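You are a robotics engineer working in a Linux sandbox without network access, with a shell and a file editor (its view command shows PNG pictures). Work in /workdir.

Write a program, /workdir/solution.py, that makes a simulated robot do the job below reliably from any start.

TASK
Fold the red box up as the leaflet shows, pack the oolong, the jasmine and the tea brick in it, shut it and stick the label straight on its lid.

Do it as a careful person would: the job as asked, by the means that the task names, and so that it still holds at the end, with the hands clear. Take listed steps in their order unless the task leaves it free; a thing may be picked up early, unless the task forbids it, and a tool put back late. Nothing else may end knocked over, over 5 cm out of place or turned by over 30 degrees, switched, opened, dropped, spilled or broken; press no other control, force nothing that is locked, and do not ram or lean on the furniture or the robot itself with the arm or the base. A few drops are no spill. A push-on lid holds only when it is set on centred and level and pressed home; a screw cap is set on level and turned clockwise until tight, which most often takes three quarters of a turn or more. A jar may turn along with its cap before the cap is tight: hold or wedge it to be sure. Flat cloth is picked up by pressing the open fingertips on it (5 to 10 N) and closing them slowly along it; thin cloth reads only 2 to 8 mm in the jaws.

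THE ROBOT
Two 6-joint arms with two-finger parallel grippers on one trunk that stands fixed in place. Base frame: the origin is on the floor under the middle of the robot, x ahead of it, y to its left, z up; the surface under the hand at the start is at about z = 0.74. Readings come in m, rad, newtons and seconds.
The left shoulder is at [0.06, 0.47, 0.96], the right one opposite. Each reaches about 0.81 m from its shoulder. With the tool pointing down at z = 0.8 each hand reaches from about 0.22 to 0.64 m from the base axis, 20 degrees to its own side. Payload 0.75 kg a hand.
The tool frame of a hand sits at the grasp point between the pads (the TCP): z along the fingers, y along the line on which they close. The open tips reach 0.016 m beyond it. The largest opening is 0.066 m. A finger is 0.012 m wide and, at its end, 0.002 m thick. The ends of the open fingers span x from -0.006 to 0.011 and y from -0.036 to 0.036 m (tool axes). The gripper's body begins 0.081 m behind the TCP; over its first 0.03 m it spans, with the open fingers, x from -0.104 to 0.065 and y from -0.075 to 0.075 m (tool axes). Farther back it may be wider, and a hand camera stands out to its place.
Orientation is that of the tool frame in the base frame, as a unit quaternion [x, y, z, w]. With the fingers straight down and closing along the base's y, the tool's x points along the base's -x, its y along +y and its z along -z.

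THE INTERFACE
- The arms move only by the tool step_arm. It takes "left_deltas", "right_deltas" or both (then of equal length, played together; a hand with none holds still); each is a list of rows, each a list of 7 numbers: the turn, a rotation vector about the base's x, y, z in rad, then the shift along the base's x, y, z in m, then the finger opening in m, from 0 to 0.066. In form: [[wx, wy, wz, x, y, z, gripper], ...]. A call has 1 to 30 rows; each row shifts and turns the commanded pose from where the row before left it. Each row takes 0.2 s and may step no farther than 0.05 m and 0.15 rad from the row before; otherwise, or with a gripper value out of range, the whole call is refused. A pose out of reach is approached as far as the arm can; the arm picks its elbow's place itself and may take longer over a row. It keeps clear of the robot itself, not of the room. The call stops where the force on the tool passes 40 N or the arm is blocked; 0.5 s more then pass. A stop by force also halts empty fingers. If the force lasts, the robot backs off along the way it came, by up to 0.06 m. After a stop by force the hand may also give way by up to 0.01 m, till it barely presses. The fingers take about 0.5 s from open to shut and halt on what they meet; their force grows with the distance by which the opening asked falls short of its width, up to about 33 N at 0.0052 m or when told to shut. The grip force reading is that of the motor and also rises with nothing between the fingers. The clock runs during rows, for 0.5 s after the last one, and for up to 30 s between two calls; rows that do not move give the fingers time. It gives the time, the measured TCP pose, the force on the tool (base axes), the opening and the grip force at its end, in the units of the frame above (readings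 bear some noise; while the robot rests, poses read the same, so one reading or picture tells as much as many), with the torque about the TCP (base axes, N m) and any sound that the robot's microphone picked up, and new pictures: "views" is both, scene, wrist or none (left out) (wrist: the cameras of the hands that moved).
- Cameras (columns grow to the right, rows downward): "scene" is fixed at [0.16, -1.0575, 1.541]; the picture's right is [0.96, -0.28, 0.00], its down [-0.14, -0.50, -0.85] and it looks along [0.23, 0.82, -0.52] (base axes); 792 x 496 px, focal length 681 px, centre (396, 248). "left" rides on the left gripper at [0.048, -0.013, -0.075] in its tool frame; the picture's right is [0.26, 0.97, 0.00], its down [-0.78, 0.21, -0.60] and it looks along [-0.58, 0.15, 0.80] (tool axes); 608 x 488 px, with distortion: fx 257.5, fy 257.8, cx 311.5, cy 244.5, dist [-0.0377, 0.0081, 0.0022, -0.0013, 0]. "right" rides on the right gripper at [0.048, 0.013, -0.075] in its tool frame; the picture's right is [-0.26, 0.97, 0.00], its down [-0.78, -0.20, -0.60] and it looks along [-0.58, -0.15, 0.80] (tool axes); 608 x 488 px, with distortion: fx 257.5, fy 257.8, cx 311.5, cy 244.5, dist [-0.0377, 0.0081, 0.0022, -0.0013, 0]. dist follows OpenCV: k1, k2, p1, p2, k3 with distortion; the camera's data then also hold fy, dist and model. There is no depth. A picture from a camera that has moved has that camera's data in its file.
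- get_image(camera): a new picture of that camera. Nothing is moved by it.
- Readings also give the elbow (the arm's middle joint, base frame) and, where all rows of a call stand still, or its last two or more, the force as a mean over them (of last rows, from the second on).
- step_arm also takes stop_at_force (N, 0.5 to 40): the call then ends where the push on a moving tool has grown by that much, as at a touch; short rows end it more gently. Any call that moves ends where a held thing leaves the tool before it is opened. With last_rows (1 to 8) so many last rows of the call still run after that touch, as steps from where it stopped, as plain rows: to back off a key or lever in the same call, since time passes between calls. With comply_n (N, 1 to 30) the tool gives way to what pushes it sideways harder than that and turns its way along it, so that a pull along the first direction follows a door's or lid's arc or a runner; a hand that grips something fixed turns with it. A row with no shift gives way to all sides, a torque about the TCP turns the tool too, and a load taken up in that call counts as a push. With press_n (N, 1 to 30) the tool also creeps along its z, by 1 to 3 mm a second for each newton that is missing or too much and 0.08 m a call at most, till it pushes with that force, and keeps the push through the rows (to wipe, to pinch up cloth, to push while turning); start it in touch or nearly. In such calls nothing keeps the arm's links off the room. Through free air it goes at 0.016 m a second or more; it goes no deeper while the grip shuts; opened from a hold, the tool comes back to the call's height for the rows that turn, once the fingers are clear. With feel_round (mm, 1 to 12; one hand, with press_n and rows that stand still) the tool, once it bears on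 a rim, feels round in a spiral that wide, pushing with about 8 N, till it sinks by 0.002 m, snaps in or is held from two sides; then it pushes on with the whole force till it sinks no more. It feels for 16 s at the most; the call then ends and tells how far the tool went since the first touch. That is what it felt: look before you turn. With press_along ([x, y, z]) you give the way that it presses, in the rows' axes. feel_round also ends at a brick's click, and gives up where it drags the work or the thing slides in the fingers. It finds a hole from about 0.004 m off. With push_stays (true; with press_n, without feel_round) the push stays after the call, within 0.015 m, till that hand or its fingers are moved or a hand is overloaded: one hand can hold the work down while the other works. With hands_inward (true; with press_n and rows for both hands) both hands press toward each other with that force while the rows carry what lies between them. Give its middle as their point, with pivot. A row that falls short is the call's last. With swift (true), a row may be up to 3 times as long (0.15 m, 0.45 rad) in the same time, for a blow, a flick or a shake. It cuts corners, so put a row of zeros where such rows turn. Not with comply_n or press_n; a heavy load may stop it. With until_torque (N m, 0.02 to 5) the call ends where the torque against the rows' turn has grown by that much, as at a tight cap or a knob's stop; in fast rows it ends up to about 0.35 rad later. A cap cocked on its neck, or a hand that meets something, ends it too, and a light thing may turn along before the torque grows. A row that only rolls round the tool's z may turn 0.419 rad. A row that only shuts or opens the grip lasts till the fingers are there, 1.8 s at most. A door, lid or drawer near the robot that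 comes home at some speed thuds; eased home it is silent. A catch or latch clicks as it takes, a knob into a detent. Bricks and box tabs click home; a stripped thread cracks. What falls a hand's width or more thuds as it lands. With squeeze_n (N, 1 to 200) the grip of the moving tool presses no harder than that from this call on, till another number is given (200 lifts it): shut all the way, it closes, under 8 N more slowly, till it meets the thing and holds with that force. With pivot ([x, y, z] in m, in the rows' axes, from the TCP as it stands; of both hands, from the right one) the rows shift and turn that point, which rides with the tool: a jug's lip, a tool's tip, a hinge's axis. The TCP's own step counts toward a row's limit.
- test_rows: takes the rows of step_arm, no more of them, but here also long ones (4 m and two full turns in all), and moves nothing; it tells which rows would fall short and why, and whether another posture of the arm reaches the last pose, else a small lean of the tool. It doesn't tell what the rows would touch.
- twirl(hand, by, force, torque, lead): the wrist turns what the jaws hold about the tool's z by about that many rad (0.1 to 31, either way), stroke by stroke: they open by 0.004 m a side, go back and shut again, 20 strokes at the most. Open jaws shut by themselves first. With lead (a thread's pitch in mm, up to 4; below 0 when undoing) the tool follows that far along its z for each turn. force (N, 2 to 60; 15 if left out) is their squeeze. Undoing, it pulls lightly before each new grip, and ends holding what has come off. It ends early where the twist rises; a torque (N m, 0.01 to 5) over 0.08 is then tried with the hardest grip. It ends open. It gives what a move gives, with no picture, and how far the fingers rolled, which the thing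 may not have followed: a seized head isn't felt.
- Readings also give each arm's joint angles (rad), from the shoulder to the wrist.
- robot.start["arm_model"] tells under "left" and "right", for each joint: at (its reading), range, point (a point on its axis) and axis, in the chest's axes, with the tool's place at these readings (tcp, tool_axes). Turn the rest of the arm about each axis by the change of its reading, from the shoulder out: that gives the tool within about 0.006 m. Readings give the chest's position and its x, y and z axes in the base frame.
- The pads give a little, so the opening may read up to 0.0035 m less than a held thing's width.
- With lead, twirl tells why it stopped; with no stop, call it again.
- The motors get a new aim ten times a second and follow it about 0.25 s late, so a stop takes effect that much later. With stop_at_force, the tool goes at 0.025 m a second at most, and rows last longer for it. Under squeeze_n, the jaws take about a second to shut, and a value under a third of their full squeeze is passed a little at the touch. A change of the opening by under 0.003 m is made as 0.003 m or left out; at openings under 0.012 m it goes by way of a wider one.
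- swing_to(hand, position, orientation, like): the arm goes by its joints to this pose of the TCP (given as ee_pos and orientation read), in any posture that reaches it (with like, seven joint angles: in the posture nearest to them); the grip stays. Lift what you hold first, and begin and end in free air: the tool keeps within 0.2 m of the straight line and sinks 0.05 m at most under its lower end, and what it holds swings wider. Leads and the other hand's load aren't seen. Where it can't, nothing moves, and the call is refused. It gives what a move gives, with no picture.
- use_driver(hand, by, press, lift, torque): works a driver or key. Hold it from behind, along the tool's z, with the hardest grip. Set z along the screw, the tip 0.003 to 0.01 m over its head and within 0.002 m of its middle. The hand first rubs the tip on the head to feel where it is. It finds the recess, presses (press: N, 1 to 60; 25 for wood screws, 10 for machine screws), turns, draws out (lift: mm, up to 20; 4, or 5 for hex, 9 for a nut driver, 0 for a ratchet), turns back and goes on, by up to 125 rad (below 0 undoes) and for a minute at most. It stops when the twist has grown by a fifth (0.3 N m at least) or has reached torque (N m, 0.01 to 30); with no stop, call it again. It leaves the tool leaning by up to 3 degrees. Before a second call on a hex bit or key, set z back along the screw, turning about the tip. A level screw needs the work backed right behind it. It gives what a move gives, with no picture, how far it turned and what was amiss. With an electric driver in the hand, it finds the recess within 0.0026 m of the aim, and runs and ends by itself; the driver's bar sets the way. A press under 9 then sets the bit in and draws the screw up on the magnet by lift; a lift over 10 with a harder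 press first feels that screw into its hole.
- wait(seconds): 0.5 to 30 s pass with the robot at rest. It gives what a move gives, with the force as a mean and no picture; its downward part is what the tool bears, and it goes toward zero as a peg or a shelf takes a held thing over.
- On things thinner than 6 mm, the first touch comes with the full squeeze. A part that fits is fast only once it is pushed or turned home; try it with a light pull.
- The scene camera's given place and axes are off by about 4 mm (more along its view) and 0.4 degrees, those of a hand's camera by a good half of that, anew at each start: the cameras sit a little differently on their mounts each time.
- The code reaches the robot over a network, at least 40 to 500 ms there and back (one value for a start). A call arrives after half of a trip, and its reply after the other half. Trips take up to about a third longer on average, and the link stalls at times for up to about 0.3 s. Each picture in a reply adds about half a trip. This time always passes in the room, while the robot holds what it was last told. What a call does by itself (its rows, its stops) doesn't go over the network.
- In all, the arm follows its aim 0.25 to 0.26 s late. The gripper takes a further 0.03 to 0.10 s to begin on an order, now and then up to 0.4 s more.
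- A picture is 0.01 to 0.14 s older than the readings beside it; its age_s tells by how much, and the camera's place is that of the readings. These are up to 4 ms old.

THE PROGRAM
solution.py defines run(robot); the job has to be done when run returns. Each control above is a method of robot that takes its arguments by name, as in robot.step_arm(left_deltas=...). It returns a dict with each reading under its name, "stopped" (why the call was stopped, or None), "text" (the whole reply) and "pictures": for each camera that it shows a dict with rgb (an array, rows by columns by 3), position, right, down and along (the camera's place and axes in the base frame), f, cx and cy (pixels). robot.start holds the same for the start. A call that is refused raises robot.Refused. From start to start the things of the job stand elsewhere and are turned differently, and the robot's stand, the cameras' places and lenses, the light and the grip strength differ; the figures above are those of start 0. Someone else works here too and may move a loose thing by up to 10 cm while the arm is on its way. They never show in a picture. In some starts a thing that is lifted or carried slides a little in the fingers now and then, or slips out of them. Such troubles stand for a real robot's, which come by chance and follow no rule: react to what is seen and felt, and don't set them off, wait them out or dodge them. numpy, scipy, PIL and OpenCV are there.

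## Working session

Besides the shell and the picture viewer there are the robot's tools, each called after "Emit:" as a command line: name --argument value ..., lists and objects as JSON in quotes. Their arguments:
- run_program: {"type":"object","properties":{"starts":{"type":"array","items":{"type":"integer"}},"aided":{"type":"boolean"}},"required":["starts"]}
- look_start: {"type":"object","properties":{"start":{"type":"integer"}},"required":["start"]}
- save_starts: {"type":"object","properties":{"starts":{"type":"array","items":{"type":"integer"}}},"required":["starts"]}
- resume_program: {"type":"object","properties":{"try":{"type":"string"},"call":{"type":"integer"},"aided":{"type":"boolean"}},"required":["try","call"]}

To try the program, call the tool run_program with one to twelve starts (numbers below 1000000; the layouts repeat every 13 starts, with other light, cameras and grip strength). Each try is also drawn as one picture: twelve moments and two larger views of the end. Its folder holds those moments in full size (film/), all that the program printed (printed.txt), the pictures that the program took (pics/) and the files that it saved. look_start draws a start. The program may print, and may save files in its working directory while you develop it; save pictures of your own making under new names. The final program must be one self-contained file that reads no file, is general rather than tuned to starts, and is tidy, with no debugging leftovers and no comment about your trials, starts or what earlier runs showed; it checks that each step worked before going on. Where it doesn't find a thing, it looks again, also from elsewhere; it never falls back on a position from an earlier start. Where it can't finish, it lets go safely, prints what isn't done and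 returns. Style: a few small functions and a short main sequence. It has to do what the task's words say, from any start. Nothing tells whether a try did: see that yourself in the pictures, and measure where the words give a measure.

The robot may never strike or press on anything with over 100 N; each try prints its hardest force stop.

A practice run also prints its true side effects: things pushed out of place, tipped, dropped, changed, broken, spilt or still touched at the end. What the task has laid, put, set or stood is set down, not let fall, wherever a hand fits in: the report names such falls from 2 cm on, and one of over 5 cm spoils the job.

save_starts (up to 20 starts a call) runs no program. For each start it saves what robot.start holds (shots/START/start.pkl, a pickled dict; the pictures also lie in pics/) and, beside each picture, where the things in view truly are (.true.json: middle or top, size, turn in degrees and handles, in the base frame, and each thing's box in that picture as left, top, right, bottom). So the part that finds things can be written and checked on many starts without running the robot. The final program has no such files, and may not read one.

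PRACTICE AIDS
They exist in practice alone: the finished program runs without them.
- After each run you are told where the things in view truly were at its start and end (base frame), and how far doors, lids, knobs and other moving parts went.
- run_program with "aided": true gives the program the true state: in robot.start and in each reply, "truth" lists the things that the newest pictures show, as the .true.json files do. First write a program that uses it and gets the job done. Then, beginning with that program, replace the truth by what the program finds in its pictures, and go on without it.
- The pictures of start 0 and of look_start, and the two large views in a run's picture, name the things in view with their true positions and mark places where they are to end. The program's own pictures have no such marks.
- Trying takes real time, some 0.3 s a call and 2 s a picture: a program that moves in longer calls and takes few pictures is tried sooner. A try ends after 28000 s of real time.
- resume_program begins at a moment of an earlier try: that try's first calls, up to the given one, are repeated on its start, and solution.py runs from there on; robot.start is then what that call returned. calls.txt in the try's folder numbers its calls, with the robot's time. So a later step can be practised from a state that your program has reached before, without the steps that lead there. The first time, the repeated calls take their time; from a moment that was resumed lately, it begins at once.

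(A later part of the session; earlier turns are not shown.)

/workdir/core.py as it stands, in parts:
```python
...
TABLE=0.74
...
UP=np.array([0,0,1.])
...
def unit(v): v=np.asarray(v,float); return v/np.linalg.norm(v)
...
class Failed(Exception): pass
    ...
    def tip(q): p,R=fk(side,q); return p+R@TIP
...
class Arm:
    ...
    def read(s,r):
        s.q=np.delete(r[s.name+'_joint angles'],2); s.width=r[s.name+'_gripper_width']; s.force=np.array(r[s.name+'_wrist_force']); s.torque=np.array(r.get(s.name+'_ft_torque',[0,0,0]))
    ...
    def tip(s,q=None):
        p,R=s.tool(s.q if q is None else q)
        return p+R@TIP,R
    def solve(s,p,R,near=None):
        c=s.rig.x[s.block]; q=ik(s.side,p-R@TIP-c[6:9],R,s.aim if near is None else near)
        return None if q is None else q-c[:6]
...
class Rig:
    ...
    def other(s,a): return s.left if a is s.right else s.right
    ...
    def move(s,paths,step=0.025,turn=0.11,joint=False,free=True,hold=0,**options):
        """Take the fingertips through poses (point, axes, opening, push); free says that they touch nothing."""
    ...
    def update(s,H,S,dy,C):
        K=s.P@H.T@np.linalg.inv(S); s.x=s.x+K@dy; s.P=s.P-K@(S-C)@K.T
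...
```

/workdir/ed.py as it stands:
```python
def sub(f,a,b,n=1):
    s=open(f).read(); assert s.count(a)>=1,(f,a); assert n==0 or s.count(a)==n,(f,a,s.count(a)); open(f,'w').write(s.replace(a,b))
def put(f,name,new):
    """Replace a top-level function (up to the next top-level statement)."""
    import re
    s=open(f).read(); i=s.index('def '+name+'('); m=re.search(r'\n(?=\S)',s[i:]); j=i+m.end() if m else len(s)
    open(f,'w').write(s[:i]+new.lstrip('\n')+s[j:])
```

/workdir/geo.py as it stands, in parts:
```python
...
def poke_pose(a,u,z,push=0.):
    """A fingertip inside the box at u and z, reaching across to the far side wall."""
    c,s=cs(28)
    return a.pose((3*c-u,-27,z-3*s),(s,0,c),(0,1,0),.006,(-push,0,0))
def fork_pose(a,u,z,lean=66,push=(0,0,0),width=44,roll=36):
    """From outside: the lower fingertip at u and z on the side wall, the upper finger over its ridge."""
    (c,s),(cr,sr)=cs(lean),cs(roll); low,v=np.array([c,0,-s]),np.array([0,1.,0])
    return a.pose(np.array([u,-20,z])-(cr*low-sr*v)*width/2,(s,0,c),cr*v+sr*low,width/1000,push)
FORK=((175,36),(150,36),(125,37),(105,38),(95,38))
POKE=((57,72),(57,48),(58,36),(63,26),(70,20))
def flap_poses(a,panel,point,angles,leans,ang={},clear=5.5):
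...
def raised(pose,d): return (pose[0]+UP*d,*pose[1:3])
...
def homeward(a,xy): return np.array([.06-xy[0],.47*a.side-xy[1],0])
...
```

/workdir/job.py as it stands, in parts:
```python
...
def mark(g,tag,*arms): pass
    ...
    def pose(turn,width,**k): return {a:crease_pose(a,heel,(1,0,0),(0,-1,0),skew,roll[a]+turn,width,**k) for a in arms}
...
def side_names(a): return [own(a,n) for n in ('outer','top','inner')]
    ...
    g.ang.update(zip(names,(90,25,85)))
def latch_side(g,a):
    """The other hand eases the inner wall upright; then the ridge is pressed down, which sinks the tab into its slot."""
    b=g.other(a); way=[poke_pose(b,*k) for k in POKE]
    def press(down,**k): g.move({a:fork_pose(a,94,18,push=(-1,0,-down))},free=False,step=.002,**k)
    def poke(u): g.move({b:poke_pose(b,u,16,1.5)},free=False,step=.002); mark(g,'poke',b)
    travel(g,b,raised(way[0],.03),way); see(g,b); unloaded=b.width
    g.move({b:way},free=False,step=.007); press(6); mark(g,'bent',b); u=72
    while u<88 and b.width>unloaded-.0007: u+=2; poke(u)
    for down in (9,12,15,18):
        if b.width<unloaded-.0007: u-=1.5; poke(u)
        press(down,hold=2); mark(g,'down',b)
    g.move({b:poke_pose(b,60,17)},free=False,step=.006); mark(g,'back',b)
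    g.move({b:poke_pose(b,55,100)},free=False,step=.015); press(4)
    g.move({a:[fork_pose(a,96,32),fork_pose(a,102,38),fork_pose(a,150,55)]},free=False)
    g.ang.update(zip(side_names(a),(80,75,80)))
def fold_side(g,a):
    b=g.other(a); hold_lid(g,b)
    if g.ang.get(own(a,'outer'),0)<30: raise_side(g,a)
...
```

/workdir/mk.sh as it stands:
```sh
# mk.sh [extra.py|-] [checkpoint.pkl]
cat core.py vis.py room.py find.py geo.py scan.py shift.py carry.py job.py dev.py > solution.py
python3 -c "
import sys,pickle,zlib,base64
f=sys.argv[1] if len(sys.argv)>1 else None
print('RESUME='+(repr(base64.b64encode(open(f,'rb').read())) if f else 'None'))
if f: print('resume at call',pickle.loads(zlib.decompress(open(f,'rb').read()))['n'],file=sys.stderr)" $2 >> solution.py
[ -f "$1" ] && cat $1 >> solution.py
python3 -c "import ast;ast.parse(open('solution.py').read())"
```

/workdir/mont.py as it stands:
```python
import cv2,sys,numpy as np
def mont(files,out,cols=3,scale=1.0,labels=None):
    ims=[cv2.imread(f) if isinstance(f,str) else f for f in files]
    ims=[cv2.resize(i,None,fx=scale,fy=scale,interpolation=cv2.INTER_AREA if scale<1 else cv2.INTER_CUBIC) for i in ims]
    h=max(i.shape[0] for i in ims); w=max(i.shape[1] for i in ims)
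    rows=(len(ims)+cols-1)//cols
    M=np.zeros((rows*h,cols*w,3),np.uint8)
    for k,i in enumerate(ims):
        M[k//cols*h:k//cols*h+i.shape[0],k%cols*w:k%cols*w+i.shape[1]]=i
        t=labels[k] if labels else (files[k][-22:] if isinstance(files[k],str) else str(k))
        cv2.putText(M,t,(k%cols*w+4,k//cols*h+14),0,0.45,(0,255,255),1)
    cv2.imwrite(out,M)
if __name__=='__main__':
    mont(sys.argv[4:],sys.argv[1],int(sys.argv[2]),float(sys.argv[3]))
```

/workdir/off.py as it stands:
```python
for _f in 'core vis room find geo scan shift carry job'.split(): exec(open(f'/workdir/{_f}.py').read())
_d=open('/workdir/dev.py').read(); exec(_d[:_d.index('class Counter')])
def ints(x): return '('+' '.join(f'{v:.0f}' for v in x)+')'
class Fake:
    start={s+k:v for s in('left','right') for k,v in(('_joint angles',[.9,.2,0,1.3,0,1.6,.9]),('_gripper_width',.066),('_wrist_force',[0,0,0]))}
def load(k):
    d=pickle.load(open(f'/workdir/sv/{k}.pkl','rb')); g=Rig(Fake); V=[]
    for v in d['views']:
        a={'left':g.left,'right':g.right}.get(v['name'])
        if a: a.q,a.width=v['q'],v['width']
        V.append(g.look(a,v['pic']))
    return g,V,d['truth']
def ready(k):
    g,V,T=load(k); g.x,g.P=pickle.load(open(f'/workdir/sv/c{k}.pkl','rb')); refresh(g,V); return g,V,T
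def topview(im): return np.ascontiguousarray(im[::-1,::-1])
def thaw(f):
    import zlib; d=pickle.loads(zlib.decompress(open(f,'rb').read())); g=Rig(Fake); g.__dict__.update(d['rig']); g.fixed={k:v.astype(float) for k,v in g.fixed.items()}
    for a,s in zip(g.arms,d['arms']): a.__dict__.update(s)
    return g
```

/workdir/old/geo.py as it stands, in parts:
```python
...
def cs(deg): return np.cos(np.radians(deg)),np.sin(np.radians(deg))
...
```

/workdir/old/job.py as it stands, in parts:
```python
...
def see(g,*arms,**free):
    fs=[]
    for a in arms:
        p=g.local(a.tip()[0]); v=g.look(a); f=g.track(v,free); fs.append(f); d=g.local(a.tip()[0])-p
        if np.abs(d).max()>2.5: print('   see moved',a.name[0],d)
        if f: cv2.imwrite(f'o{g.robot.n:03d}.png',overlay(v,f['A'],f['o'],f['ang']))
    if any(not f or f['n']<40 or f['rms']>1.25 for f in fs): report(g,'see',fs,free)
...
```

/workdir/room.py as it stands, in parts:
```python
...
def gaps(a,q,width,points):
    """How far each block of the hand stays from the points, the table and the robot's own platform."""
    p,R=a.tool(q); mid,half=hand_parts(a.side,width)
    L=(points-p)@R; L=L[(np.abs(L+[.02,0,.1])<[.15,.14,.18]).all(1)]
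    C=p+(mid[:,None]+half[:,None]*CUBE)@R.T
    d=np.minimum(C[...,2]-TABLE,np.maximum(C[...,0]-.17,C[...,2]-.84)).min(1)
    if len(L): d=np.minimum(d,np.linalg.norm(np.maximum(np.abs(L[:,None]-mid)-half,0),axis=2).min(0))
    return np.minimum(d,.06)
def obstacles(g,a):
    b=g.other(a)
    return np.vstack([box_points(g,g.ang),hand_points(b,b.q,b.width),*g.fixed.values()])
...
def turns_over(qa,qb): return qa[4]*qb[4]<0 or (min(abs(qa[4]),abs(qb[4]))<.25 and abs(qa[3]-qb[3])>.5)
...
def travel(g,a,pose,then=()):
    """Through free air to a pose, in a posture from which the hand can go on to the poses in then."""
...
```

```bash
cd /workdir && cat e.py | head -40; cat chk.py; cat runs/074_start28/printed.txt | cut -c1-220 | tail -60
```

```text
def st(g,tag):
    g.look(g.left); T=g.robot.truth(1); A=true_angles(T)
    log(tag,*[f'{A.get(k,np.nan):.0f}' for k in ('outerR','topR','innerR')],boxerr(g,T),hands(g))
def poke(a,u,z,tilt,push=0.,v=-18):
    c,s=cs(tilt)
    return a.pose((3*c-u,v,z-3*s),(s,0,c),(0,1,0),.006,(-push,0,0))
@trial
def run(g,L,R):
    a,b=R,L
    travel(g,a,fork_pose(a,130,36),[fork_pose(a,94,20)]); see(g,a)
    g.move({a:[fork_pose(a,96,34),fork_pose(a,94,22,push=(-1,0,-4)),fork_pose(a,94,18,push=(-1,0,-10))]},free=False,step=.006)
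    F=lambda push:(*f[:3],f[3]+a.dir(-1,0,0)*push); f=fork_pose(a,94,18,push=(-1,0,-10))
    travel(g,b,poke(b,57,100,45),[poke(b,80,18,45)]); see(g,b); g.move({b:poke(b,62,18,45)},step=.01); st(g,'start')
    for tilt,pushes in ((45,(2,5,8)),(36,(3,7)),(28,(3,7))):
      for push in pushes:
        g.move({b:[poke(b,76,17,tilt),poke(b,83,17,tilt,push)],a:F(push)},free=False,step=.002,hold=2); st(g,f't{tilt} push{push}')
        g.move({b:poke(b,64,18,tilt),a:F(0)},free=False,step=.002); st(g,'back')
        if b.width>.0074 or b.error()@b.dir(-1,0,0)>.006: return
exec(open('/workdir/off.py').read())
def rig(cx=.373,cy=.029,yaw=-93.4,**ang):
    g=Rig(Fake); g.x[36:]=cx,cy,np.radians(yaw); g.ang=dict(ang); g.goal=np.array([.373,.029,-1.63]); return g
333 STEP 5 rolling the side walls in
333  > centre_box
338  > raise_side right
340   see 0.95 r innerR=25/24 box(366 34 -94) err(0 2 0)
347  * raised fearR=93 innerR=18 box(365 34 -95) err(1 2 1) l(-67 54 89)e(-1 -1 1)w2.0 r(92 -17 82)e(3 1 -4)w2.0
350  > fork_side right
358  * fork fearR=93 innerR=98 topR=14 box(364 39 -96) err(-1 -3 2) l(-71 56 88)e(-4 -1 -0)w2.0 r(87 -2 43)e(0 5 4)w46.1
360  > latch_side right
362   see 0.94 l box(363 41 -96) err(1 -4 2)
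365  * bent fearL=98 front=86 innerR=125 topR=45 box(364 40 -96) err(-0 -3 2) tilt3 l(67 -23 19)e(-1 4 0)w6.7 r(86 -5 39)e(-0 3 4)w47.0
367  * poke fearL=98 front=86 innerR=120 topR=58 box(364 40 -96) err(-0 -3 2) tilt3 l(73 -24 18)e(2 3 4)w5.8 r(87 -5 37)e(0 2 3)w47.3
369  * poke fearL=98 front=86 innerR=119 topR=60 box(363 40 -96) err(1 -3 2) tilt3 l(73 -24 18)e(4 3 3)w5.8 r(87 -5 37)e(-0 2 3)w47.0
370 SOUND heard: click
371  * down fearL=98 front=83 innerR=98 topR=83 box(363 39 -96) err(1 -2 2) tilt6 l(74 -26 18)e(4 1 3)w6.7 r(89 -6 35)e(2 1 1)w46.1
373  * down fearL=98 front=84 box(361 39 -96) err(3 -2 2) tilt6 l(74 -26 17)e(4 1 3)w6.4 r(89 -8 34)e(2 -0 -0)w47.0
375  * down fearL=98 front=85 innerR=85 topR=95 box(360 39 -96) err(4 -2 2) tilt6 l(75 -27 18)e(5 0 4)w6.7 r(90 -8 33)e(3 -1 -1)w47.6
377  * down fearL=98 front=85 innerR=85 topR=96 box(359 39 -96) err(5 -2 2) tilt6 l(76 -28 20)e(6 -1 5)w6.7 r(90 -9 33)e(3 -2 -2)w48.1
379  * back fearL=98 front=87 innerR=85 topR=96 box(358 39 -96) err(6 -2 2) tilt6 l(57 -25 13)e(-0 2 -3)w7.0 r(90 -9 33)e(4 -2 -1)w48.1
387   fit 0.86 outerR=86/89 topR=75/94 innerR=80/86 back=92/nan front=92/nan box(369 39 -101) err(6 1 1) !fearL=82/98
387  > centre_box
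395  * rim  l(-55 -52 38)e(-0 -0 -0)w2.3
401   fit 0.87 front=90/nan back=92/nan box(366 32 -94) err(5 2 0) !fearL=82/98
409  > raise_side left
419  * raised fearL=98 innerL=19 innerR=86 topR=93 box(367 30 -93) err(2 4 -0) l(-89 -20 82)e(-2 0 -4)w2.0 r(72 53 88)e(3 0 -0)w2.0
422  > fork_side left
432  * fork bearL=98 fearL=99 innerL=98 innerR=86 topL=16 topR=93 box(365 28 -93) err(2 5 -0) l(-88 -4 41)e(-2 3 3)w46.4 r(70 54 87)e(3 -1 -1)w2.0
434  > latch_side left
436   see 0.88 r box(364 25 -92) err(4 8 -1)
439  * bent innerL=126 innerR=86 topL=43 box(365 25 -92) err(3 8 -1) tilt3 l(-85 -5 38)e(1 2 4)w47.0 r(-67 -25 20)e(0 3 2)w5.8
441  * poke innerL=123 innerR=86 topL=54 box(364 26 -92) err(4 7 -1) tilt3 l(-86 -5 37)e(1 2 2)w47.3 r(-72 -24 19)e(-1 3 4)w4.6
443  * poke innerL=121 innerR=86 topL=56 box(365 26 -92) err(3 7 -1) tilt3 l(-86 -6 36)e(1 1 2)w47.3 r(-72 -25 19)e(-3 2 4)w4.3
445  * down innerL=109 innerR=86 topL=70 box(364 26 -91) err(4 7 -2) tilt4 l(-86 -7 35)e(0 0 1)w47.3 r(-73 -25 20)e(-3 2 5)w5.2
446 SOUND heard: click
447  * down innerL=85 innerR=86 topL=96 box(363 27 -91) err(5 6 -2) tilt4 l(-87 -8 32)e(-0 -1 -2)w47.0 r(-74 -27 21)e(-5 0 6)w5.5
449  * down innerL=85 innerR=86 topL=96 box(363 27 -91) err(5 6 -2) tilt5 l(-87 -9 32)e(-1 -2 -3)w47.6 r(-74 -27 20)e(-4 0 6)w5.5
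451  * down innerL=85 innerR=86 topL=96 box(363 27 -91) err(5 6 -2) tilt5 l(-88 -8 31)e(-2 -1 -3)w48.4 r(-75 -26 22)e(-5 1 7)w5.5
453  * back innerL=85 innerR=86 topL=96 box(362 27 -91) err(6 6 -2) tilt5 l(-88 -9 32)e(-1 -2 -3)w48.4 r(-61 -25 18)e(-3 2 3)w5.5
461   fit 0.86 outerL=90/90 topL=75/93 innerL=80/86 back=93/nan front=90/nan box(370 24 -88) err(4 2 1)
461  > centre_box
470  * rim  l(-55 -52 38)e(-0 -1 0)w2.3
476   fit 0.87 front=90/nan back=92/nan box(366 32 -94) err(3 3 1)
476 DONE
479 END fearL=89 fearR=89 innerL=86 innerR=86 lid=0 outerL=90 outerR=90 topL=93 topR=93 tuck=-0 wingL=0 wingR=0 box(366 32 -94) err(3 3 1)
479 END oolon(-418 -73 18 -149 0) jasmi(-367 227 18 -154 0) tea b(-400 122 11 153 0) label(332 207 75 -11 0)
```

```bash
cd /workdir && cat > /tmp/p.py <<'EOF'
exec(open('ed.py').read())
sub('geo.py',"""    c,s=cs(28)
    return a.pose((3*c-u,-27,z-3*s),(s,0,c),(0,1,0),.006,(-push,0,0))""","""    c,s=cs(45)
    return a.pose((3*c-u,-18,z-3*s),(s,0,c),(0,1,0),.006,(-push,0,0))""")
sub('geo.py',"POKE=((57,72),(57,48),(58,36),(63,26),(70,20))","POKE=((50,75),(50,40),(54,26),(60,19),(66,17))")
put('job.py','latch_side','''
def latch_side(g,a):
    """The other hand eases the inner wall upright; then the ridge is pressed down, which sinks the tab into its slot."""
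    b=g.other(a); presses={down:fork_pose(a,94,18,push=(-1,0,-down)) for down in (4,6,9,12,15,18)}
    away=[fork_pose(a,96,32),fork_pose(a,102,38),fork_pose(a,150,55)]
    def press(down,**k): g.move({a:presses[down]},free=False,step=.002,**k)
    def poke(u): g.move({b:poke_pose(b,u,16,1.5)},free=False,step=.002); mark(g,'poke',b)
    way=[poke_pose(b,*k) for k in POKE]; travel(g,b,raised(way[0],.03),way); see(g,b); unloaded=b.width; u=68
    g.move({b:[poke_pose(b,*k) for k in POKE]},free=False,step=.007); press(4); mark(g,'bent',b)
    while u<86 and b.width>unloaded-.0007: u+=2; poke(u)
    for down in (6,9,12,15,18):
        if b.width<unloaded-.0012: u-=1.5; poke(u)
        press(down,hold=2); mark(g,'down',b)
    g.move({b:poke_pose(b,58,17)},free=False,step=.006); mark(g,'back',b)
    g.move({b:poke_pose(b,45,100)},free=False,step=.015); press(4); g.move({a:away},free=False)
    g.ang.update(zip(side_names(a),(80,75,80)))
''')
EOF
python3 /tmp/p.py; echo "LAST=6" > e.py; sh mk.sh e.py runs/063_start28/ck_5.pkl
```

```text
resume at call 333
```

Emit:
resume_program --try "runs/063_start28" --call 333 --aided true

```text
start 28: the program ran to its end; ended at 1040 s after 158 calls; force stops 0; side effects: none; picture: runs/078_start28/film.png
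truly, at the start (base frame, m): red box middle [0.394, 0.049, 0.741], turned -100.0 degrees; oolong middle [0.266, 0.235, 0.758], turned 122.0 degrees; red box inside top [0.398, 0.048, 0.743], turned -100.0 degrees; jasmine middle [0.618, 0.382, 0.758], turned 112.0 degrees; tea brick middle [0.508, 0.286, 0.751], turned 75.0 degrees; label middle [0.549, -0.314, 0.815], turned -105.0 degrees; red box right outer wall middle [0.374, -0.069, 0.741], turned to -0.0 degrees (shut 90.0, open 0.0); red box right front ear middle [0.3, -0.049, 0.741], turned to -0.0 degrees (shut 90.0, open 0.0); red box right wall top middle [0.369, -0.097, 0.741], turned to -0.0 degrees (shut 90.0, open 0.0); red box right inner wall middle [0.364, -0.125, 0.741], turned to 0.0 degrees (shut 90.0, open 0.0); red box left inner wall middle [0.424, 0.222, 0.741], turned to 0.0 degrees (shut 90.0, open 0.0); red box right back ear middle [0.449, -0.075, 0.741], turned to 0.0 degrees (shut 90.0, open 0.0); red box front wall middle [0.318, 0.062, 0.741], turned to 0.0 degrees (shut 90.0, open 0.0); red box left wall top middle [0.419, 0.194, 0.741], turned to -0.0 degrees (shut 90.0, open 0.0); red box left outer wall middle [0.414, 0.166, 0.741], turned to -0.0 degrees (shut 90.0, open 0.0); red box left front ear middle [0.338, 0.172, 0.741], turned to -0.0 degrees (shut 90.0, open 0.0)
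truly, at the end (base frame, m): red box middle [0.367, 0.027, 0.741], turned -86.0 degrees; oolong middle [0.322, 0.454, 0.758], turned 117.0 degrees; red box inside top [0.371, 0.028, 0.743], turned -86.0 degrees; jasmine middle [0.618, 0.382, 0.758], turned 112.0 degrees; tea brick middle [0.516, 0.422, 0.751], turned 59.0 degrees; label middle [0.549, -0.314, 0.815], turned -105.0 degrees; red box left wall top middle [0.36, 0.117, 0.792], turned to 93.5 degrees (shut 90.0, open 0.0); red box lid middle [0.417, 0.031, 0.842], turned to 0.6 degrees (shut 90.0, open 0.0); red box front wall middle [0.315, 0.023, 0.767], turned to 89.3 degrees (shut 90.0, open 0.0); red box left lid wing middle [0.41, 0.131, 0.843], turned to 0.1 degrees (shut 90.0, open 0.0); red box left inner wall middle [0.36, 0.113, 0.767], turned to 85.7 degrees (shut 90.0, open 0.0); red box left front ear middle [0.33, 0.115, 0.766], turned to 89.4 degrees (shut 90.0, open 0.0); red box left outer wall middle [0.36, 0.121, 0.767], turned to 89.5 degrees (shut 90.0, open 0.0); red box tuck flap middle [0.417, 0.031, 0.914], turned to -0.0 degrees (shut 90.0, open 0.0); red box left back ear middle [0.389, 0.119, 0.766], turned to 89.4 degrees (shut 90.0, open 0.0); red box back wall middle [0.418, 0.031, 0.767], turned to 90.1 degrees (shut 90.0, open 0.0)
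truly, parts that move: red box right outer wall turns from 90 (shut) to 0 (open) degrees: -0 at the start, -0 to 90.6 on the way, 89.5 at the end; red box right front ear turns from 90 (shut) to 0 (open) degrees: -0 at the start, -0 to 94 on the way, 89.4 at the end; red box right wall top turns from 90 (shut) to 0 (open) degrees: -0 at the start, -1.1 to 95.8 on the way, 93 at the end; red box right inner wall turns from 90 (shut) to 0 (open) degrees: 0 at the start, 0 to 138.7 on the way, 86.3 at the end; red box left inner wall turns from 90 (shut) to 0 (open) degrees: 0 at the start, 0 to 137.3 on the way, 85.7 at the end; red box right back ear turns from 90 (shut) to 0 (open) degrees: 0 at the start, 0 to 94.7 on the way, 89.4 at the end; red box front wall turns from 90 (shut) to 0 (open) degrees: 0 at the start, 0 to 89.6 on the way, 89.3 at the end; red box left wall top turns from 90 (shut) to 0 (open) degrees: -0 at the start, -0.5 to 95.8 on the way, 93.5 at the end
fork_side left
444   see 0.92 l outerL=46/48 topL=3/-0 innerL=26/30 box(362 31 -94) err(1 2 -0)
448  * fork bearL=96 fearL=96 innerL=99 innerR=86 topL=16 topR=93 box(362 30 -94) err(1 3 -0) l(-89 -1 42)e(-2 6 4)w46.1 r(69 55 88)e(2 -2 0)w2.0
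450  > latch_side left
457  * bent innerL=136 innerR=86 topL=21 box(362 27 -93) err(2 2 -1) l(-91 -2 40)e(0 4 5)w46.7 r(-64 -17 14)e(0 1 -1)w5.5
459  * poke innerL=133 innerR=86 topL=30 box(362 27 -93) err(2 2 -1) l(-91 -2 39)e(1 4 5)w47.0 r(-67 -15 13)e(1 3 -1)w4.9
461  * poke innerL=131 innerR=86 topL=34 box(362 27 -93) err(2 2 -1) l(-91 -3 39)e(1 4 4)w47.0 r(-69 -15 14)e(1 3 0)w4.9
463  * poke innerL=128 innerR=86 topL=39 box(362 27 -93) err(2 2 -1) tilt2 l(-91 -3 38)e(1 4 4)w47.3 r(-72 -16 13)e(0 2 -1)w4.9
465  * poke innerL=126 innerR=86 topL=44 box(362 27 -92) err(2 2 -2) tilt2 l(-91 -3 37)e(1 4 3)w47.3 r(-73 -15 13)e(1 3 -1)w4.9
467  * poke innerL=125 innerR=86 topL=48 box(362 27 -92) err(2 2 -2) tilt2 l(-91 -3 37)e(1 4 3)w47.6 r(-75 -16 13)e(1 2 -1)w4.9
469  * poke innerL=123 innerR=86 topL=52 box(362 27 -92) err(2 2 -2) tilt3 l(-91 -3 37)e(0 4 3)w47.3 r(-76 -15 12)e(2 3 -2)w4.9
471  * poke innerL=121 innerR=86 topL=57 box(362 27 -92) err(2 2 -2) tilt3 l(-91 -3 36)e(0 4 2)w47.3 r(-78 -15 12)e(2 3 -2)w4.6
473  * down innerL=119 innerR=86 topL=60 box(362 27 -92) err(2 2 -2) tilt3 l(-91 -4 36)e(-0 3 1)w47.8 r(-79 -15 13)e(1 3 -1)w4.9
475  * down innerL=102 innerR=86 topL=78 box(361 28 -92) err(3 1 -2) tilt4 l(-92 -5 34)e(-1 2 0)w47.8 r(-80 -16 12)e(0 2 -2)w4.9
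476 SOUND heard: click
477  * down innerL=85 innerR=86 topL=96 box(359 29 -93) err(5 -0 -1) tilt5 l(-94 -6 31)e(-3 1 -3)w47.8 r(-81 -18 11)e(-1 0 -2)w5.2
479  * down innerL=85 innerR=86 topL=96 box(359 29 -93) err(5 -0 -1) tilt5 l(-94 -6 31)e(-3 1 -3)w48.7 r(-81 -17 12)e(-1 1 -2)w5.2
481  * down innerL=85 innerR=86 topL=96 box(359 29 -93) err(5 -0 -1) tilt5 l(-95 -6 31)e(-4 1 -3)w49.3 r(-82 -17 13)e(-2 1 -1)w5.2
483  * back innerL=85 innerR=86 topL=96 box(357 30 -93) err(7 -1 -1) tilt4 l(-95 -7 31)e(-3 -0 -4)w49.6 r(-57 -18 11)e(-1 -0 -3)w5.5
488 FAILED in travel : the right hand finds no free way r(-42 -18 97)e(1 -0 -1)w5.5
488 GAVE UP Failed('the right hand finds no free way') ['folds:940', 'rest:721', 'travel:459', 'route:446']
491 END back=90 bearL=89 fearL=89 front=89 innerL=86 lid=1 outerL=90 topL=94 tuck=-0 wingL=0 box(367 27 -86) err(-3 2 -8)
491 END oolon(-429 -15 18 -157 0) jasmi(-337 275 18 -162 0) tea b(-384 176 11 145 0) label(353 158 75 -19 0)
```

```bash
cd /workdir && cat > /tmp/p.py <<'EOF'
exec(open('ed.py').read())
put('room.py','route','''
def waypoints(a,goal):
    """Postures by way of which a hand may get from where it is to goal."""
    nodes=[a.aim,goal]
    for q in (a.aim,goal):
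        p,R=a.tip(q); home=unit(homeward(a,p))
        nodes+=[a.solve(p+d,R,q) for d in (UP*.05,UP*.12,-R[:,2]*.07,(-.03,0,.04),UP*.08+home*.08,UP*.16+home*.12)]
    nodes+=[np.array([q0,-.1,1.5,0,q4,0]) for q0 in (.4,.8) for q4 in (1.2,.5,-.5)]
    nodes+=[np.r_[.6,-.1,1.4,q[3:]] for q in (a.aim,goal)]
    return [q for q in nodes if q is not None]
def shortest(cost,free):
    """The cheapest chain from node 0 to node 1 all of whose steps are free, or None."""
    known=set()
    while True:
        length,before=dijkstra(np.where(np.isfinite(cost),cost,0),indices=0,return_predecessors=True)
        if np.isinf(length[1]): return None
        chain=[1]
        while chain[0]: chain.insert(0,before[chain[0]])
        for step in zip(chain,chain[1:]):
            if step not in known and not free(*step): cost[step]=np.inf; break
            known.add(step)
        else: return chain
def route(g,a,goal,width):
    """The shortest chain of joint moves to goal, by way of raised poses, that keeps clear of everything."""
    points=obstacles(g,a); width=max(width,a.grip)
    def gap(q):
        d=gaps(a,q,width,points).min(); p=a.tip(q)[0]
        return min(d,p[2]-TABLE-.03,np.linalg.norm(points-p,axis=1).min()-a.load) if a.load else d
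    nodes=np.array(waypoints(a,goal)); room=[gap(q) for q in nodes]
    def free(i,j):
        qa,qb=nodes[i],nodes[j]; n=int(np.abs(qb-qa)@[30,30,20,10,12,6])+2
        want=margin+.018*turns_over(qa,qb)
        return all(gap(qa+(qb-qa)*k/n)>min(want,room[i]+growth*k,room[j]+growth*(n-k))-.004 for k in range(1,n))
    for margin,growth in ((.022,.002),(.014,.001),(.008,0)):
        cost=np.abs(nodes[:,None]-nodes)@[3,3,2,1,1,.5]+.3
        cost[:,[k>1 and d<margin for k,d in enumerate(room)]]=np.inf
        if chain:=shortest(cost,free): return nodes[chain[1:]]
    raise Failed(f'the {a.name} hand finds no free way')
''')
EOF
python3 /tmp/p.py; grep -n "down\|click\|poke\|bent" runs/078_start28/printed.txt | head -16 | cut -c1-170; echo "LAST=99" > e.py; sh mk.sh e.py runs/074_start28/ck_end.pkl
```

```text
11:371  * bent fearL=98 front=86 innerR=138 topR=17 box(360 46 -97) err(-1 2 2) l(62 -17 14)e(-2 1 -1)w5.2 r(91 -1 40)e(-2 6 6)w46.4
12:373  * poke fearL=98 front=86 innerR=134 topR=26 box(360 46 -97) err(-1 2 2) l(66 -14 14)e(-2 4 0)w4.6 r(90 -1 40)e(-2 6 6)w46.7
13:375  * poke fearL=98 front=86 innerR=132 topR=29 box(360 46 -97) err(-1 2 2) l(67 -15 14)e(-2 3 -0)w4.9 r(91 -1 40)e(-1 6 6)w47.0
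14:377  * poke fearL=98 front=86 innerR=131 topR=32 box(360 46 -97) err(-1 2 2) l(69 -15 15)e(-3 3 1)w4.9 r(91 -1 40)e(-1 6 5)w47.0
15:379  * poke fearL=98 front=86 innerR=129 topR=37 box(360 46 -98) err(-1 2 3) tilt2 l(70 -14 14)e(-3 4 1)w4.6 r(91 -1 39)e(-1 6 4)w47.0
16:381  * poke fearL=98 front=86 innerR=127 topR=42 box(359 46 -98) err(-0 2 3) tilt2 l(73 -15 14)e(-3 3 -0)w4.6 r(91 -2 39)e(-1 5 4)w47.0
17:383  * poke fearL=98 front=86 innerR=126 topR=46 box(359 46 -98) err(-0 2 3) tilt2 l(74 -15 13)e(-4 3 -1)w4.6 r(91 -2 38)e(-1 5 4)w47.3
18:385  * poke fearL=98 front=86 innerR=124 topR=50 box(359 46 -98) err(-0 2 3) tilt3 l(76 -16 13)e(-3 2 -1)w4.3 r(91 -2 38)e(-1 5 4)w47.3
19:387  * down fearL=98 front=86 innerR=121 topR=55 box(358 45 -98) err(1 3 3) tilt3 l(78 -16 13)e(-2 2 -1)w4.6 r(91 -3 38)e(-1 4 3)w47.6
20:388 SOUND heard: click
21:389  * down fearL=98 front=84 innerR=98 topR=82 box(357 45 -97) err(2 3 2) tilt5 l(81 -19 13)e(1 -1 -1)w4.9 r(93 -4 35)e(1 3 1)w47.3
22:391  * down fearL=98 front=86 innerR=86 topR=94 box(355 44 -97) err(4 4 2) tilt6 l(81 -19 13)e(1 -1 -1)w4.9 r(94 -5 33)e(1 2 -1)w47.8
23:393  * down fearL=98 front=86 innerR=85 topR=96 box(355 44 -97) err(4 4 2) tilt6 l(82 -18 14)e(2 -0 -0)w4.9 r(94 -6 33)e(2 1 -1)w48.7
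24:395  * down fearL=98 front=86 innerR=85 topR=96 box(355 44 -97) err(4 4 2) tilt7 l(82 -18 13)e(2 -0 -1)w4.9 r(96 -5 32)e(4 1 -3)w49.6
36:457  * bent innerL=136 innerR=86 topL=21 box(362 27 -93) err(2 2 -1) l(-91 -2 40)e(0 4 5)w46.7 r(-64 -17 14)e(0 1 -1)w5.5
37:459  * poke innerL=133 innerR=86 topL=30 box(362 27 -93) err(2 2 -1) l(-91 -2 39)e(1 4 5)w47.0 r(-67 -15 13)e(1 3 -1)w4.9
resume at call 476
```

Emit:
resume_program --try "runs/074_start28" --call 476 --aided true

```text
start 28: the program ran to its end; ended at 1518 s after 234 calls; force stops 0; side effects: none; picture: runs/079_start28/film.png
truly, at the start (base frame, m): red box middle [0.394, 0.049, 0.741], turned -100.0 degrees; oolong middle [0.266, 0.235, 0.758], turned 122.0 degrees; red box inside top [0.398, 0.048, 0.743], turned -100.0 degrees; jasmine middle [0.618, 0.382, 0.758], turned 112.0 degrees; tea brick middle [0.508, 0.286, 0.751], turned 75.0 degrees; label middle [0.549, -0.314, 0.815], turned -105.0 degrees; red box right outer wall middle [0.374, -0.069, 0.741], turned to -0.0 degrees (shut 90.0, open 0.0); red box right front ear middle [0.3, -0.049, 0.741], turned to -0.0 degrees (shut 90.0, open 0.0); red box right wall top middle [0.369, -0.097, 0.741], turned to -0.0 degrees (shut 90.0, open 0.0); red box right inner wall middle [0.364, -0.125, 0.741], turned to 0.0 degrees (shut 90.0, open 0.0); red box left inner wall middle [0.424, 0.222, 0.741], turned to 0.0 degrees (shut 90.0, open 0.0); red box right back ear middle [0.449, -0.075, 0.741], turned to 0.0 degrees (shut 90.0, open 0.0); red box front wall middle [0.318, 0.062, 0.741], turned to 0.0 degrees (shut 90.0, open 0.0); red box left wall top middle [0.419, 0.194, 0.741], turned to -0.0 degrees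 (shut 90.0, open 0.0); red box left outer wall middle [0.414, 0.166, 0.741], turned to -0.0 degrees (shut 90.0, open 0.0); red box left front ear middle [0.338, 0.172, 0.741], turned to -0.0 degrees (shut 90.0, open 0.0)
truly, at the end (base frame, m): label middle [0.549, -0.314, 0.815], turned -105.0 degrees; red box left wall top middle [0.362, 0.126, 0.792], turned to 92.2 degrees (shut 90.0, open 0.0); red box right wall top middle [0.333, -0.053, 0.792], turned to 91.9 degrees (shut 90.0, open 0.0); red box left outer wall middle [0.362, 0.129, 0.767], turned to 89.5 degrees (shut 90.0, open 0.0); red box right outer wall middle [0.333, -0.056, 0.767], turned to 89.4 degrees (shut 90.0, open 0.0); red box left inner wall middle [0.361, 0.122, 0.768], turned to 87.0 degrees (shut 90.0, open 0.0); red box left lid wing middle [0.36, 0.114, 0.772], turned to 99.7 degrees (shut 90.0, open 0.0); red box right inner wall middle [0.334, -0.049, 0.768], turned to 87.3 degrees (shut 90.0, open 0.0); red box right lid wing middle [0.336, -0.042, 0.772], turned to 97.8 degrees (shut 90.0, open 0.0); red box lid middle [0.348, 0.036, 0.79], turned to 91.4 degrees (shut 90.0, open 0.0); red box front wall middle [0.296, 0.045, 0.767], turned to 89.2 degrees (shut 90.0, open 0.0); red box back wall middle [0.398, 0.028, 0.767], turned to 91.3 degrees (shut 90.0, open 0.0); label feeder middle [0.607, -0.33, 0.777], turned -105.0 degrees
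truly, parts that move: red box right outer wall turns from 90 (shut) to 0 (open) degrees: -0 at the start, -0 to 89.5 on the way, 89.4 at the end; red box right front ear turns from 90 (shut) to 0 (open) degrees: -0 at the start, -0 to 89.4 on the way, 89.4 at the end; red box right wall top turns from 90 (shut) to 0 (open) degrees: -0 at the start, -0 to 92.9 on the way, 91.9 at the end; red box right inner wall turns from 90 (shut) to 0 (open) degrees: 0 at the start, 0 to 87.3 on the way, 87.3 at the end; red box left inner wall turns from 90 (shut) to 0 (open) degrees: 0 at the start, 0 to 87 on the way, 87 at the end; red box right back ear turns from 90 (shut) to 0 (open) degrees: 0 at the start, 0 to 89.4 on the way, 89.4 at the end; red box front wall turns from 90 (shut) to 0 (open) degrees: 0 at the start, 0 to 91.5 on the way, 89.2 at the end; red box left wall top turns from 90 (shut) to 0 (open) degrees: -0 at the start, -0 to 93.2 on the way, 92.2 at the end
e(1 0 -1)w0.0 r(69 51 88)e(1 -0 0)w2.0
584  * tuck innerL=86 innerR=87 topL=93 topR=93 tuck=142 wingL=86 box(363 30 -93) err(2 8 1) l(-26 36 133)e(-1 8 6)w0.0 r(70 53 88)e(2 2 -0)w2.0
587   see 0.61 l tuck=82/83 box(363 30 -93) err(4 4 1)
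605  * wingR innerR=87 topL=93 tuck=75 wingL=86 wingR=152 box(363 30 -93) err(4 4 1) r(56 27 116)e(-2 -1 -0)w0.0
615   fit 0.60 tuck=73/75 wingL=102/86 wingR=90/90 lid=-1/0 box(363 30 -93) err(3 4 1)
615 STEP 8 shutting the lid
615  > crease_lid
623  * pinched  l(-67 50 125)e(-2 1 1)w10.4 r(65 49 120)e(1 -0 -4)w11.6
627  * 72 innerL=87 lid=70 topL=93 tuck=75 wingL=168 wingR=164 box(363 29 -95) err(3 5 3) l(-68 -14 72)e(-3 4 2)w9.0 r(67 -12 71)e(3 6 0)w11.3
633   fit 0.63 lid=33/32 tuck=70/75 wingL=94/100 wingR=94/98 box(366 30 -94) err(3 3 1)
633  > tuck_in
644  * entry innerR=87 lid=61 tuck=125 wingL=100 wingR=98 box(364 28 -94) err(5 5 1) l(15 -26 83)e(3 -1 4)w27.8 r(15 56 37)e(3 -1 -1)w0.0
646  * in innerR=87 lid=66 tuck=119 wingL=100 wingR=98 box(364 28 -94) err(5 5 1) l(16 -30 75)e(4 -0 4)w31.6 r(15 56 38)e(3 -0 0)w0.0
649  * pressed innerR=87 lid=84 tuck=63 wingL=100 wingR=98 box(361 29 -94) err(8 4 1) l(15 -48 45)e(3 1 8)w64.1 r(14 55 40)e(2 -1 2)w0.0
656   fit 0.69 lid=45/43 box(349 36 -98) err(3 3 0) !wingL=90/100 !tuck=90/71
656  > tuck_in
667  * entry lid=64 tuck=120 wingL=100 wingR=98 box(349 35 -98) err(3 4 0) l(15 -27 81)e(3 -1 2)w27.5 r(11 60 41)e(-1 4 3)w0.0
669  * in lid=69 tuck=114 wingL=100 wingR=98 box(350 35 -98) err(2 4 0) l(15 -29 73)e(3 0 2)w31.3 r(10 61 42)e(-2 4 4)w0.0
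672  * pressed innerL=87 wingL=100 wingR=98 box(348 35 -98) err(4 4 0) l(13 -46 40)e(1 3 3)w62.3 r(9 58 41)e(-3 1 3)w0.0
680   fit 0.74 lid=81/90 box(347 36 -98) err(3 4 0) !wingL=90/100
680  > tuck_in
694  * entry innerR=87 wingL=100 wingR=98 box(348 36 -99) err(2 4 1) l(16 -39 88)e(4 -13 8)w26.7 r(11 59 44)e(-1 3 6)w0.0
696  * in innerR=87 wingL=100 wingR=98 box(348 36 -99) err(2 4 1) l(17 -46 78)e(5 -16 8)w29.6 r(11 59 44)e(-1 3 6)w0.0
699  * pressed innerR=87 wingL=100 wingR=98 box(348 36 -99) err(2 4 1) l(15 -66 48)e(3 -17 11)w62.6 r(11 59 45)e(-1 3 7)w0.0
707   fit 0.75 lid=82/91 box(348 36 -99) err(2 4 0) !wingL=90/100
707 GAVE UP Failed('the lid does not stay shut') ['shut_lid:1150', 'insist:946']
710 END back=91 front=89 innerL=87 innerR=87 lid=91 outerL=90 outerR=89 topL=92 topR=92 wingL=100 wingR=98 box(348 36 -99) err(2 4 0)
710 END oolon(45 -12 21 108 0) jasmi(6 25 21 165 0) tea b(-47 2 14 91 0) label(314 253 75 -6 0)
```

```bash
cd /workdir && grep -v "^$" runs/079_start28/printed.txt | head -42 | cut -c1-150; ls runs/079_start28 | tr '\n' ' '; python3 mont.py v/a.png 1 0.9 runs/079_start28/o0656.jpg runs/079_start28/o0680.jpg
```

```text
476 STEP 6 packing the tea
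480   fit 0.87 lid=0/0 box(366 32 -94) err(4 3 1)
480  grasp oolong (352 -6) 20 (640 -183 20)
482   look oolong 1 (322 460 360) (0 6 758 117 0)
493   look oolong 3 (350 -8 -180) (1 6 761 20 0)
497   fit 0.82 lid=0/0 box(361 29 -91) err(5 2 1)
497  grasp jasmine (386 28) 8 (220 -180 28)
499   look jasmine 5 (618 391 0) (0 9 758 112 0)
511   look jasmine 4 (390 28 -180) (2 6 761 73 0)
515   fit 0.77 lid=-0/nan box(361 29 -91) err(4 2 1)
515  grasp tea brick (368 76) 11 (242 -180 20)
517   look tea brick 3 (515 431 58) (-1 9 751 59 0)
527   look tea brick None (368 76 -180) (3 2 754 0 0)
527  > seek left tea brick
531   look tea brick None (368 76 -180) (3 2 754 0 0)
547   fit 0.72 lid=-0/0 box(361 31 -92) err(4 2 1)
547 STEP 7 folding the flaps of the lid
547  > push_flaps
549   see 0.67 r back=91/90 box(361 31 -92) err(4 7 -0)
569  * wingL innerL=86 topL=93 topR=93 wingL=144 box(362 30 -93) err(3 8 1) l(-58 29 115)e(1 0 -1)w0.0 r(69 51 88)e(1 -0 0)w2.0
584  * tuck innerL=86 innerR=87 topL=93 topR=93 tuck=142 wingL=86 box(363 30 -93) err(2 8 1) l(-26 36 133)e(-1 8 6)w0.0 r(70 53 88)e(2 2 -0)w2.0
587   see 0.61 l tuck=82/83 box(363 30 -93) err(4 4 1)
605  * wingR innerR=87 topL=93 tuck=75 wingL=86 wingR=152 box(363 30 -93) err(4 4 1) r(56 27 116)e(-2 -1 -0)w0.0
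615   fit 0.60 tuck=73/75 wingL=102/86 wingR=90/90 lid=-1/0 box(363 30 -93) err(3 4 1)
615 STEP 8 shutting the lid
615  > crease_lid
623  * pinched  l(-67 50 125)e(-2 1 1)w10.4 r(65 49 120)e(1 -0 -4)w11.6
627  * 72 innerL=87 lid=70 topL=93 tuck=75 wingL=168 wingR=164 box(363 29 -95) err(3 5 3) l(-68 -14 72)e(-3 4 2)w9.0 r(67 -12 71)e(3 6 0)w11.3
633   fit 0.63 lid=33/32 tuck=70/75 wingL=94/100 wingR=94/98 box(366 30 -94) err(3 3 1)
633  > tuck_in
644  * entry innerR=87 lid=61 tuck=125 wingL=100 wingR=98 box(364 28 -94) err(5 5 1) l(15 -26 83)e(3 -1 4)w27.8 r(15 56 37)e(3 -1 -1)w0.0
646  * in innerR=87 lid=66 tuck=119 wingL=100 wingR=98 box(364 28 -94) err(5 5 1) l(16 -30 75)e(4 -0 4)w31.6 r(15 56 38)e(3 -0 0)w0.0
649  * pressed innerR=87 lid=84 tuck=63 wingL=100 wingR=98 box(361 29 -94) err(8 4 1) l(15 -48 45)e(3 1 8)w64.1 r(14 55 40)e(2 -1 2)w0.0
656   fit 0.69 lid=45/43 box(349 36 -98) err(3 3 0) !wingL=90/100 !tuck=90/71
656  > tuck_in
667  * entry lid=64 tuck=120 wingL=100 wingR=98 box(349 35 -98) err(3 4 0) l(15 -27 81)e(3 -1 2)w27.5 r(11 60 41)e(-1 4 3)w0.0
669  * in lid=69 tuck=114 wingL=100 wingR=98 box(350 35 -98) err(2 4 0) l(15 -29 73)e(3 0 2)w31.3 r(10 61 42)e(-2 4 4)w0.0
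672  * pressed innerL=87 wingL=100 wingR=98 box(348 35 -98) err(4 4 0) l(13 -46 40)e(1 3 3)w62.3 r(9 58 41)e(-3 1 3)w0.0
680   fit 0.74 lid=81/90 box(347 36 -98) err(3 4 0) !wingL=90/100
680  > tuck_in
694  * entry innerR=87 wingL=100 wingR=98 box(348 36 -99) err(2 4 1) l(16 -39 88)e(4 -13 8)w26.7 r(11 59 44)e(-1 3 6)w0.0
696  * in innerR=87 wingL=100 wingR=98 box(348 36 -99) err(2 4 1) l(17 -46 78)e(5 -16 8)w29.6 r(11 59 44)e(-1 3 6)w0.0
calls.txt ck_6.pkl ck_7.pkl ck_8.pkl film film.png m0568l_wingL.jpg m0583l_tuck.jpg m0604r_wingR.jpg m0626l_72.jpg m0643r_entry.jpg m0645r_in.jpg m0648r_pressed.jpg m0666r_entry.jpg m0668r_in.jpg m0671r_pressed.jpg m0693r_entry.jpg m0695r_in.jpg m0698r_pressed.jpg o0480.jpg o0497.jpg o0515.jpg o0547.jpg o0615.jpg o0633.jpg o0656.jpg o0680.jpg o0707.jpg pics printed.txt solution.py zl.jpg zr.jpg zs.jpg 
```

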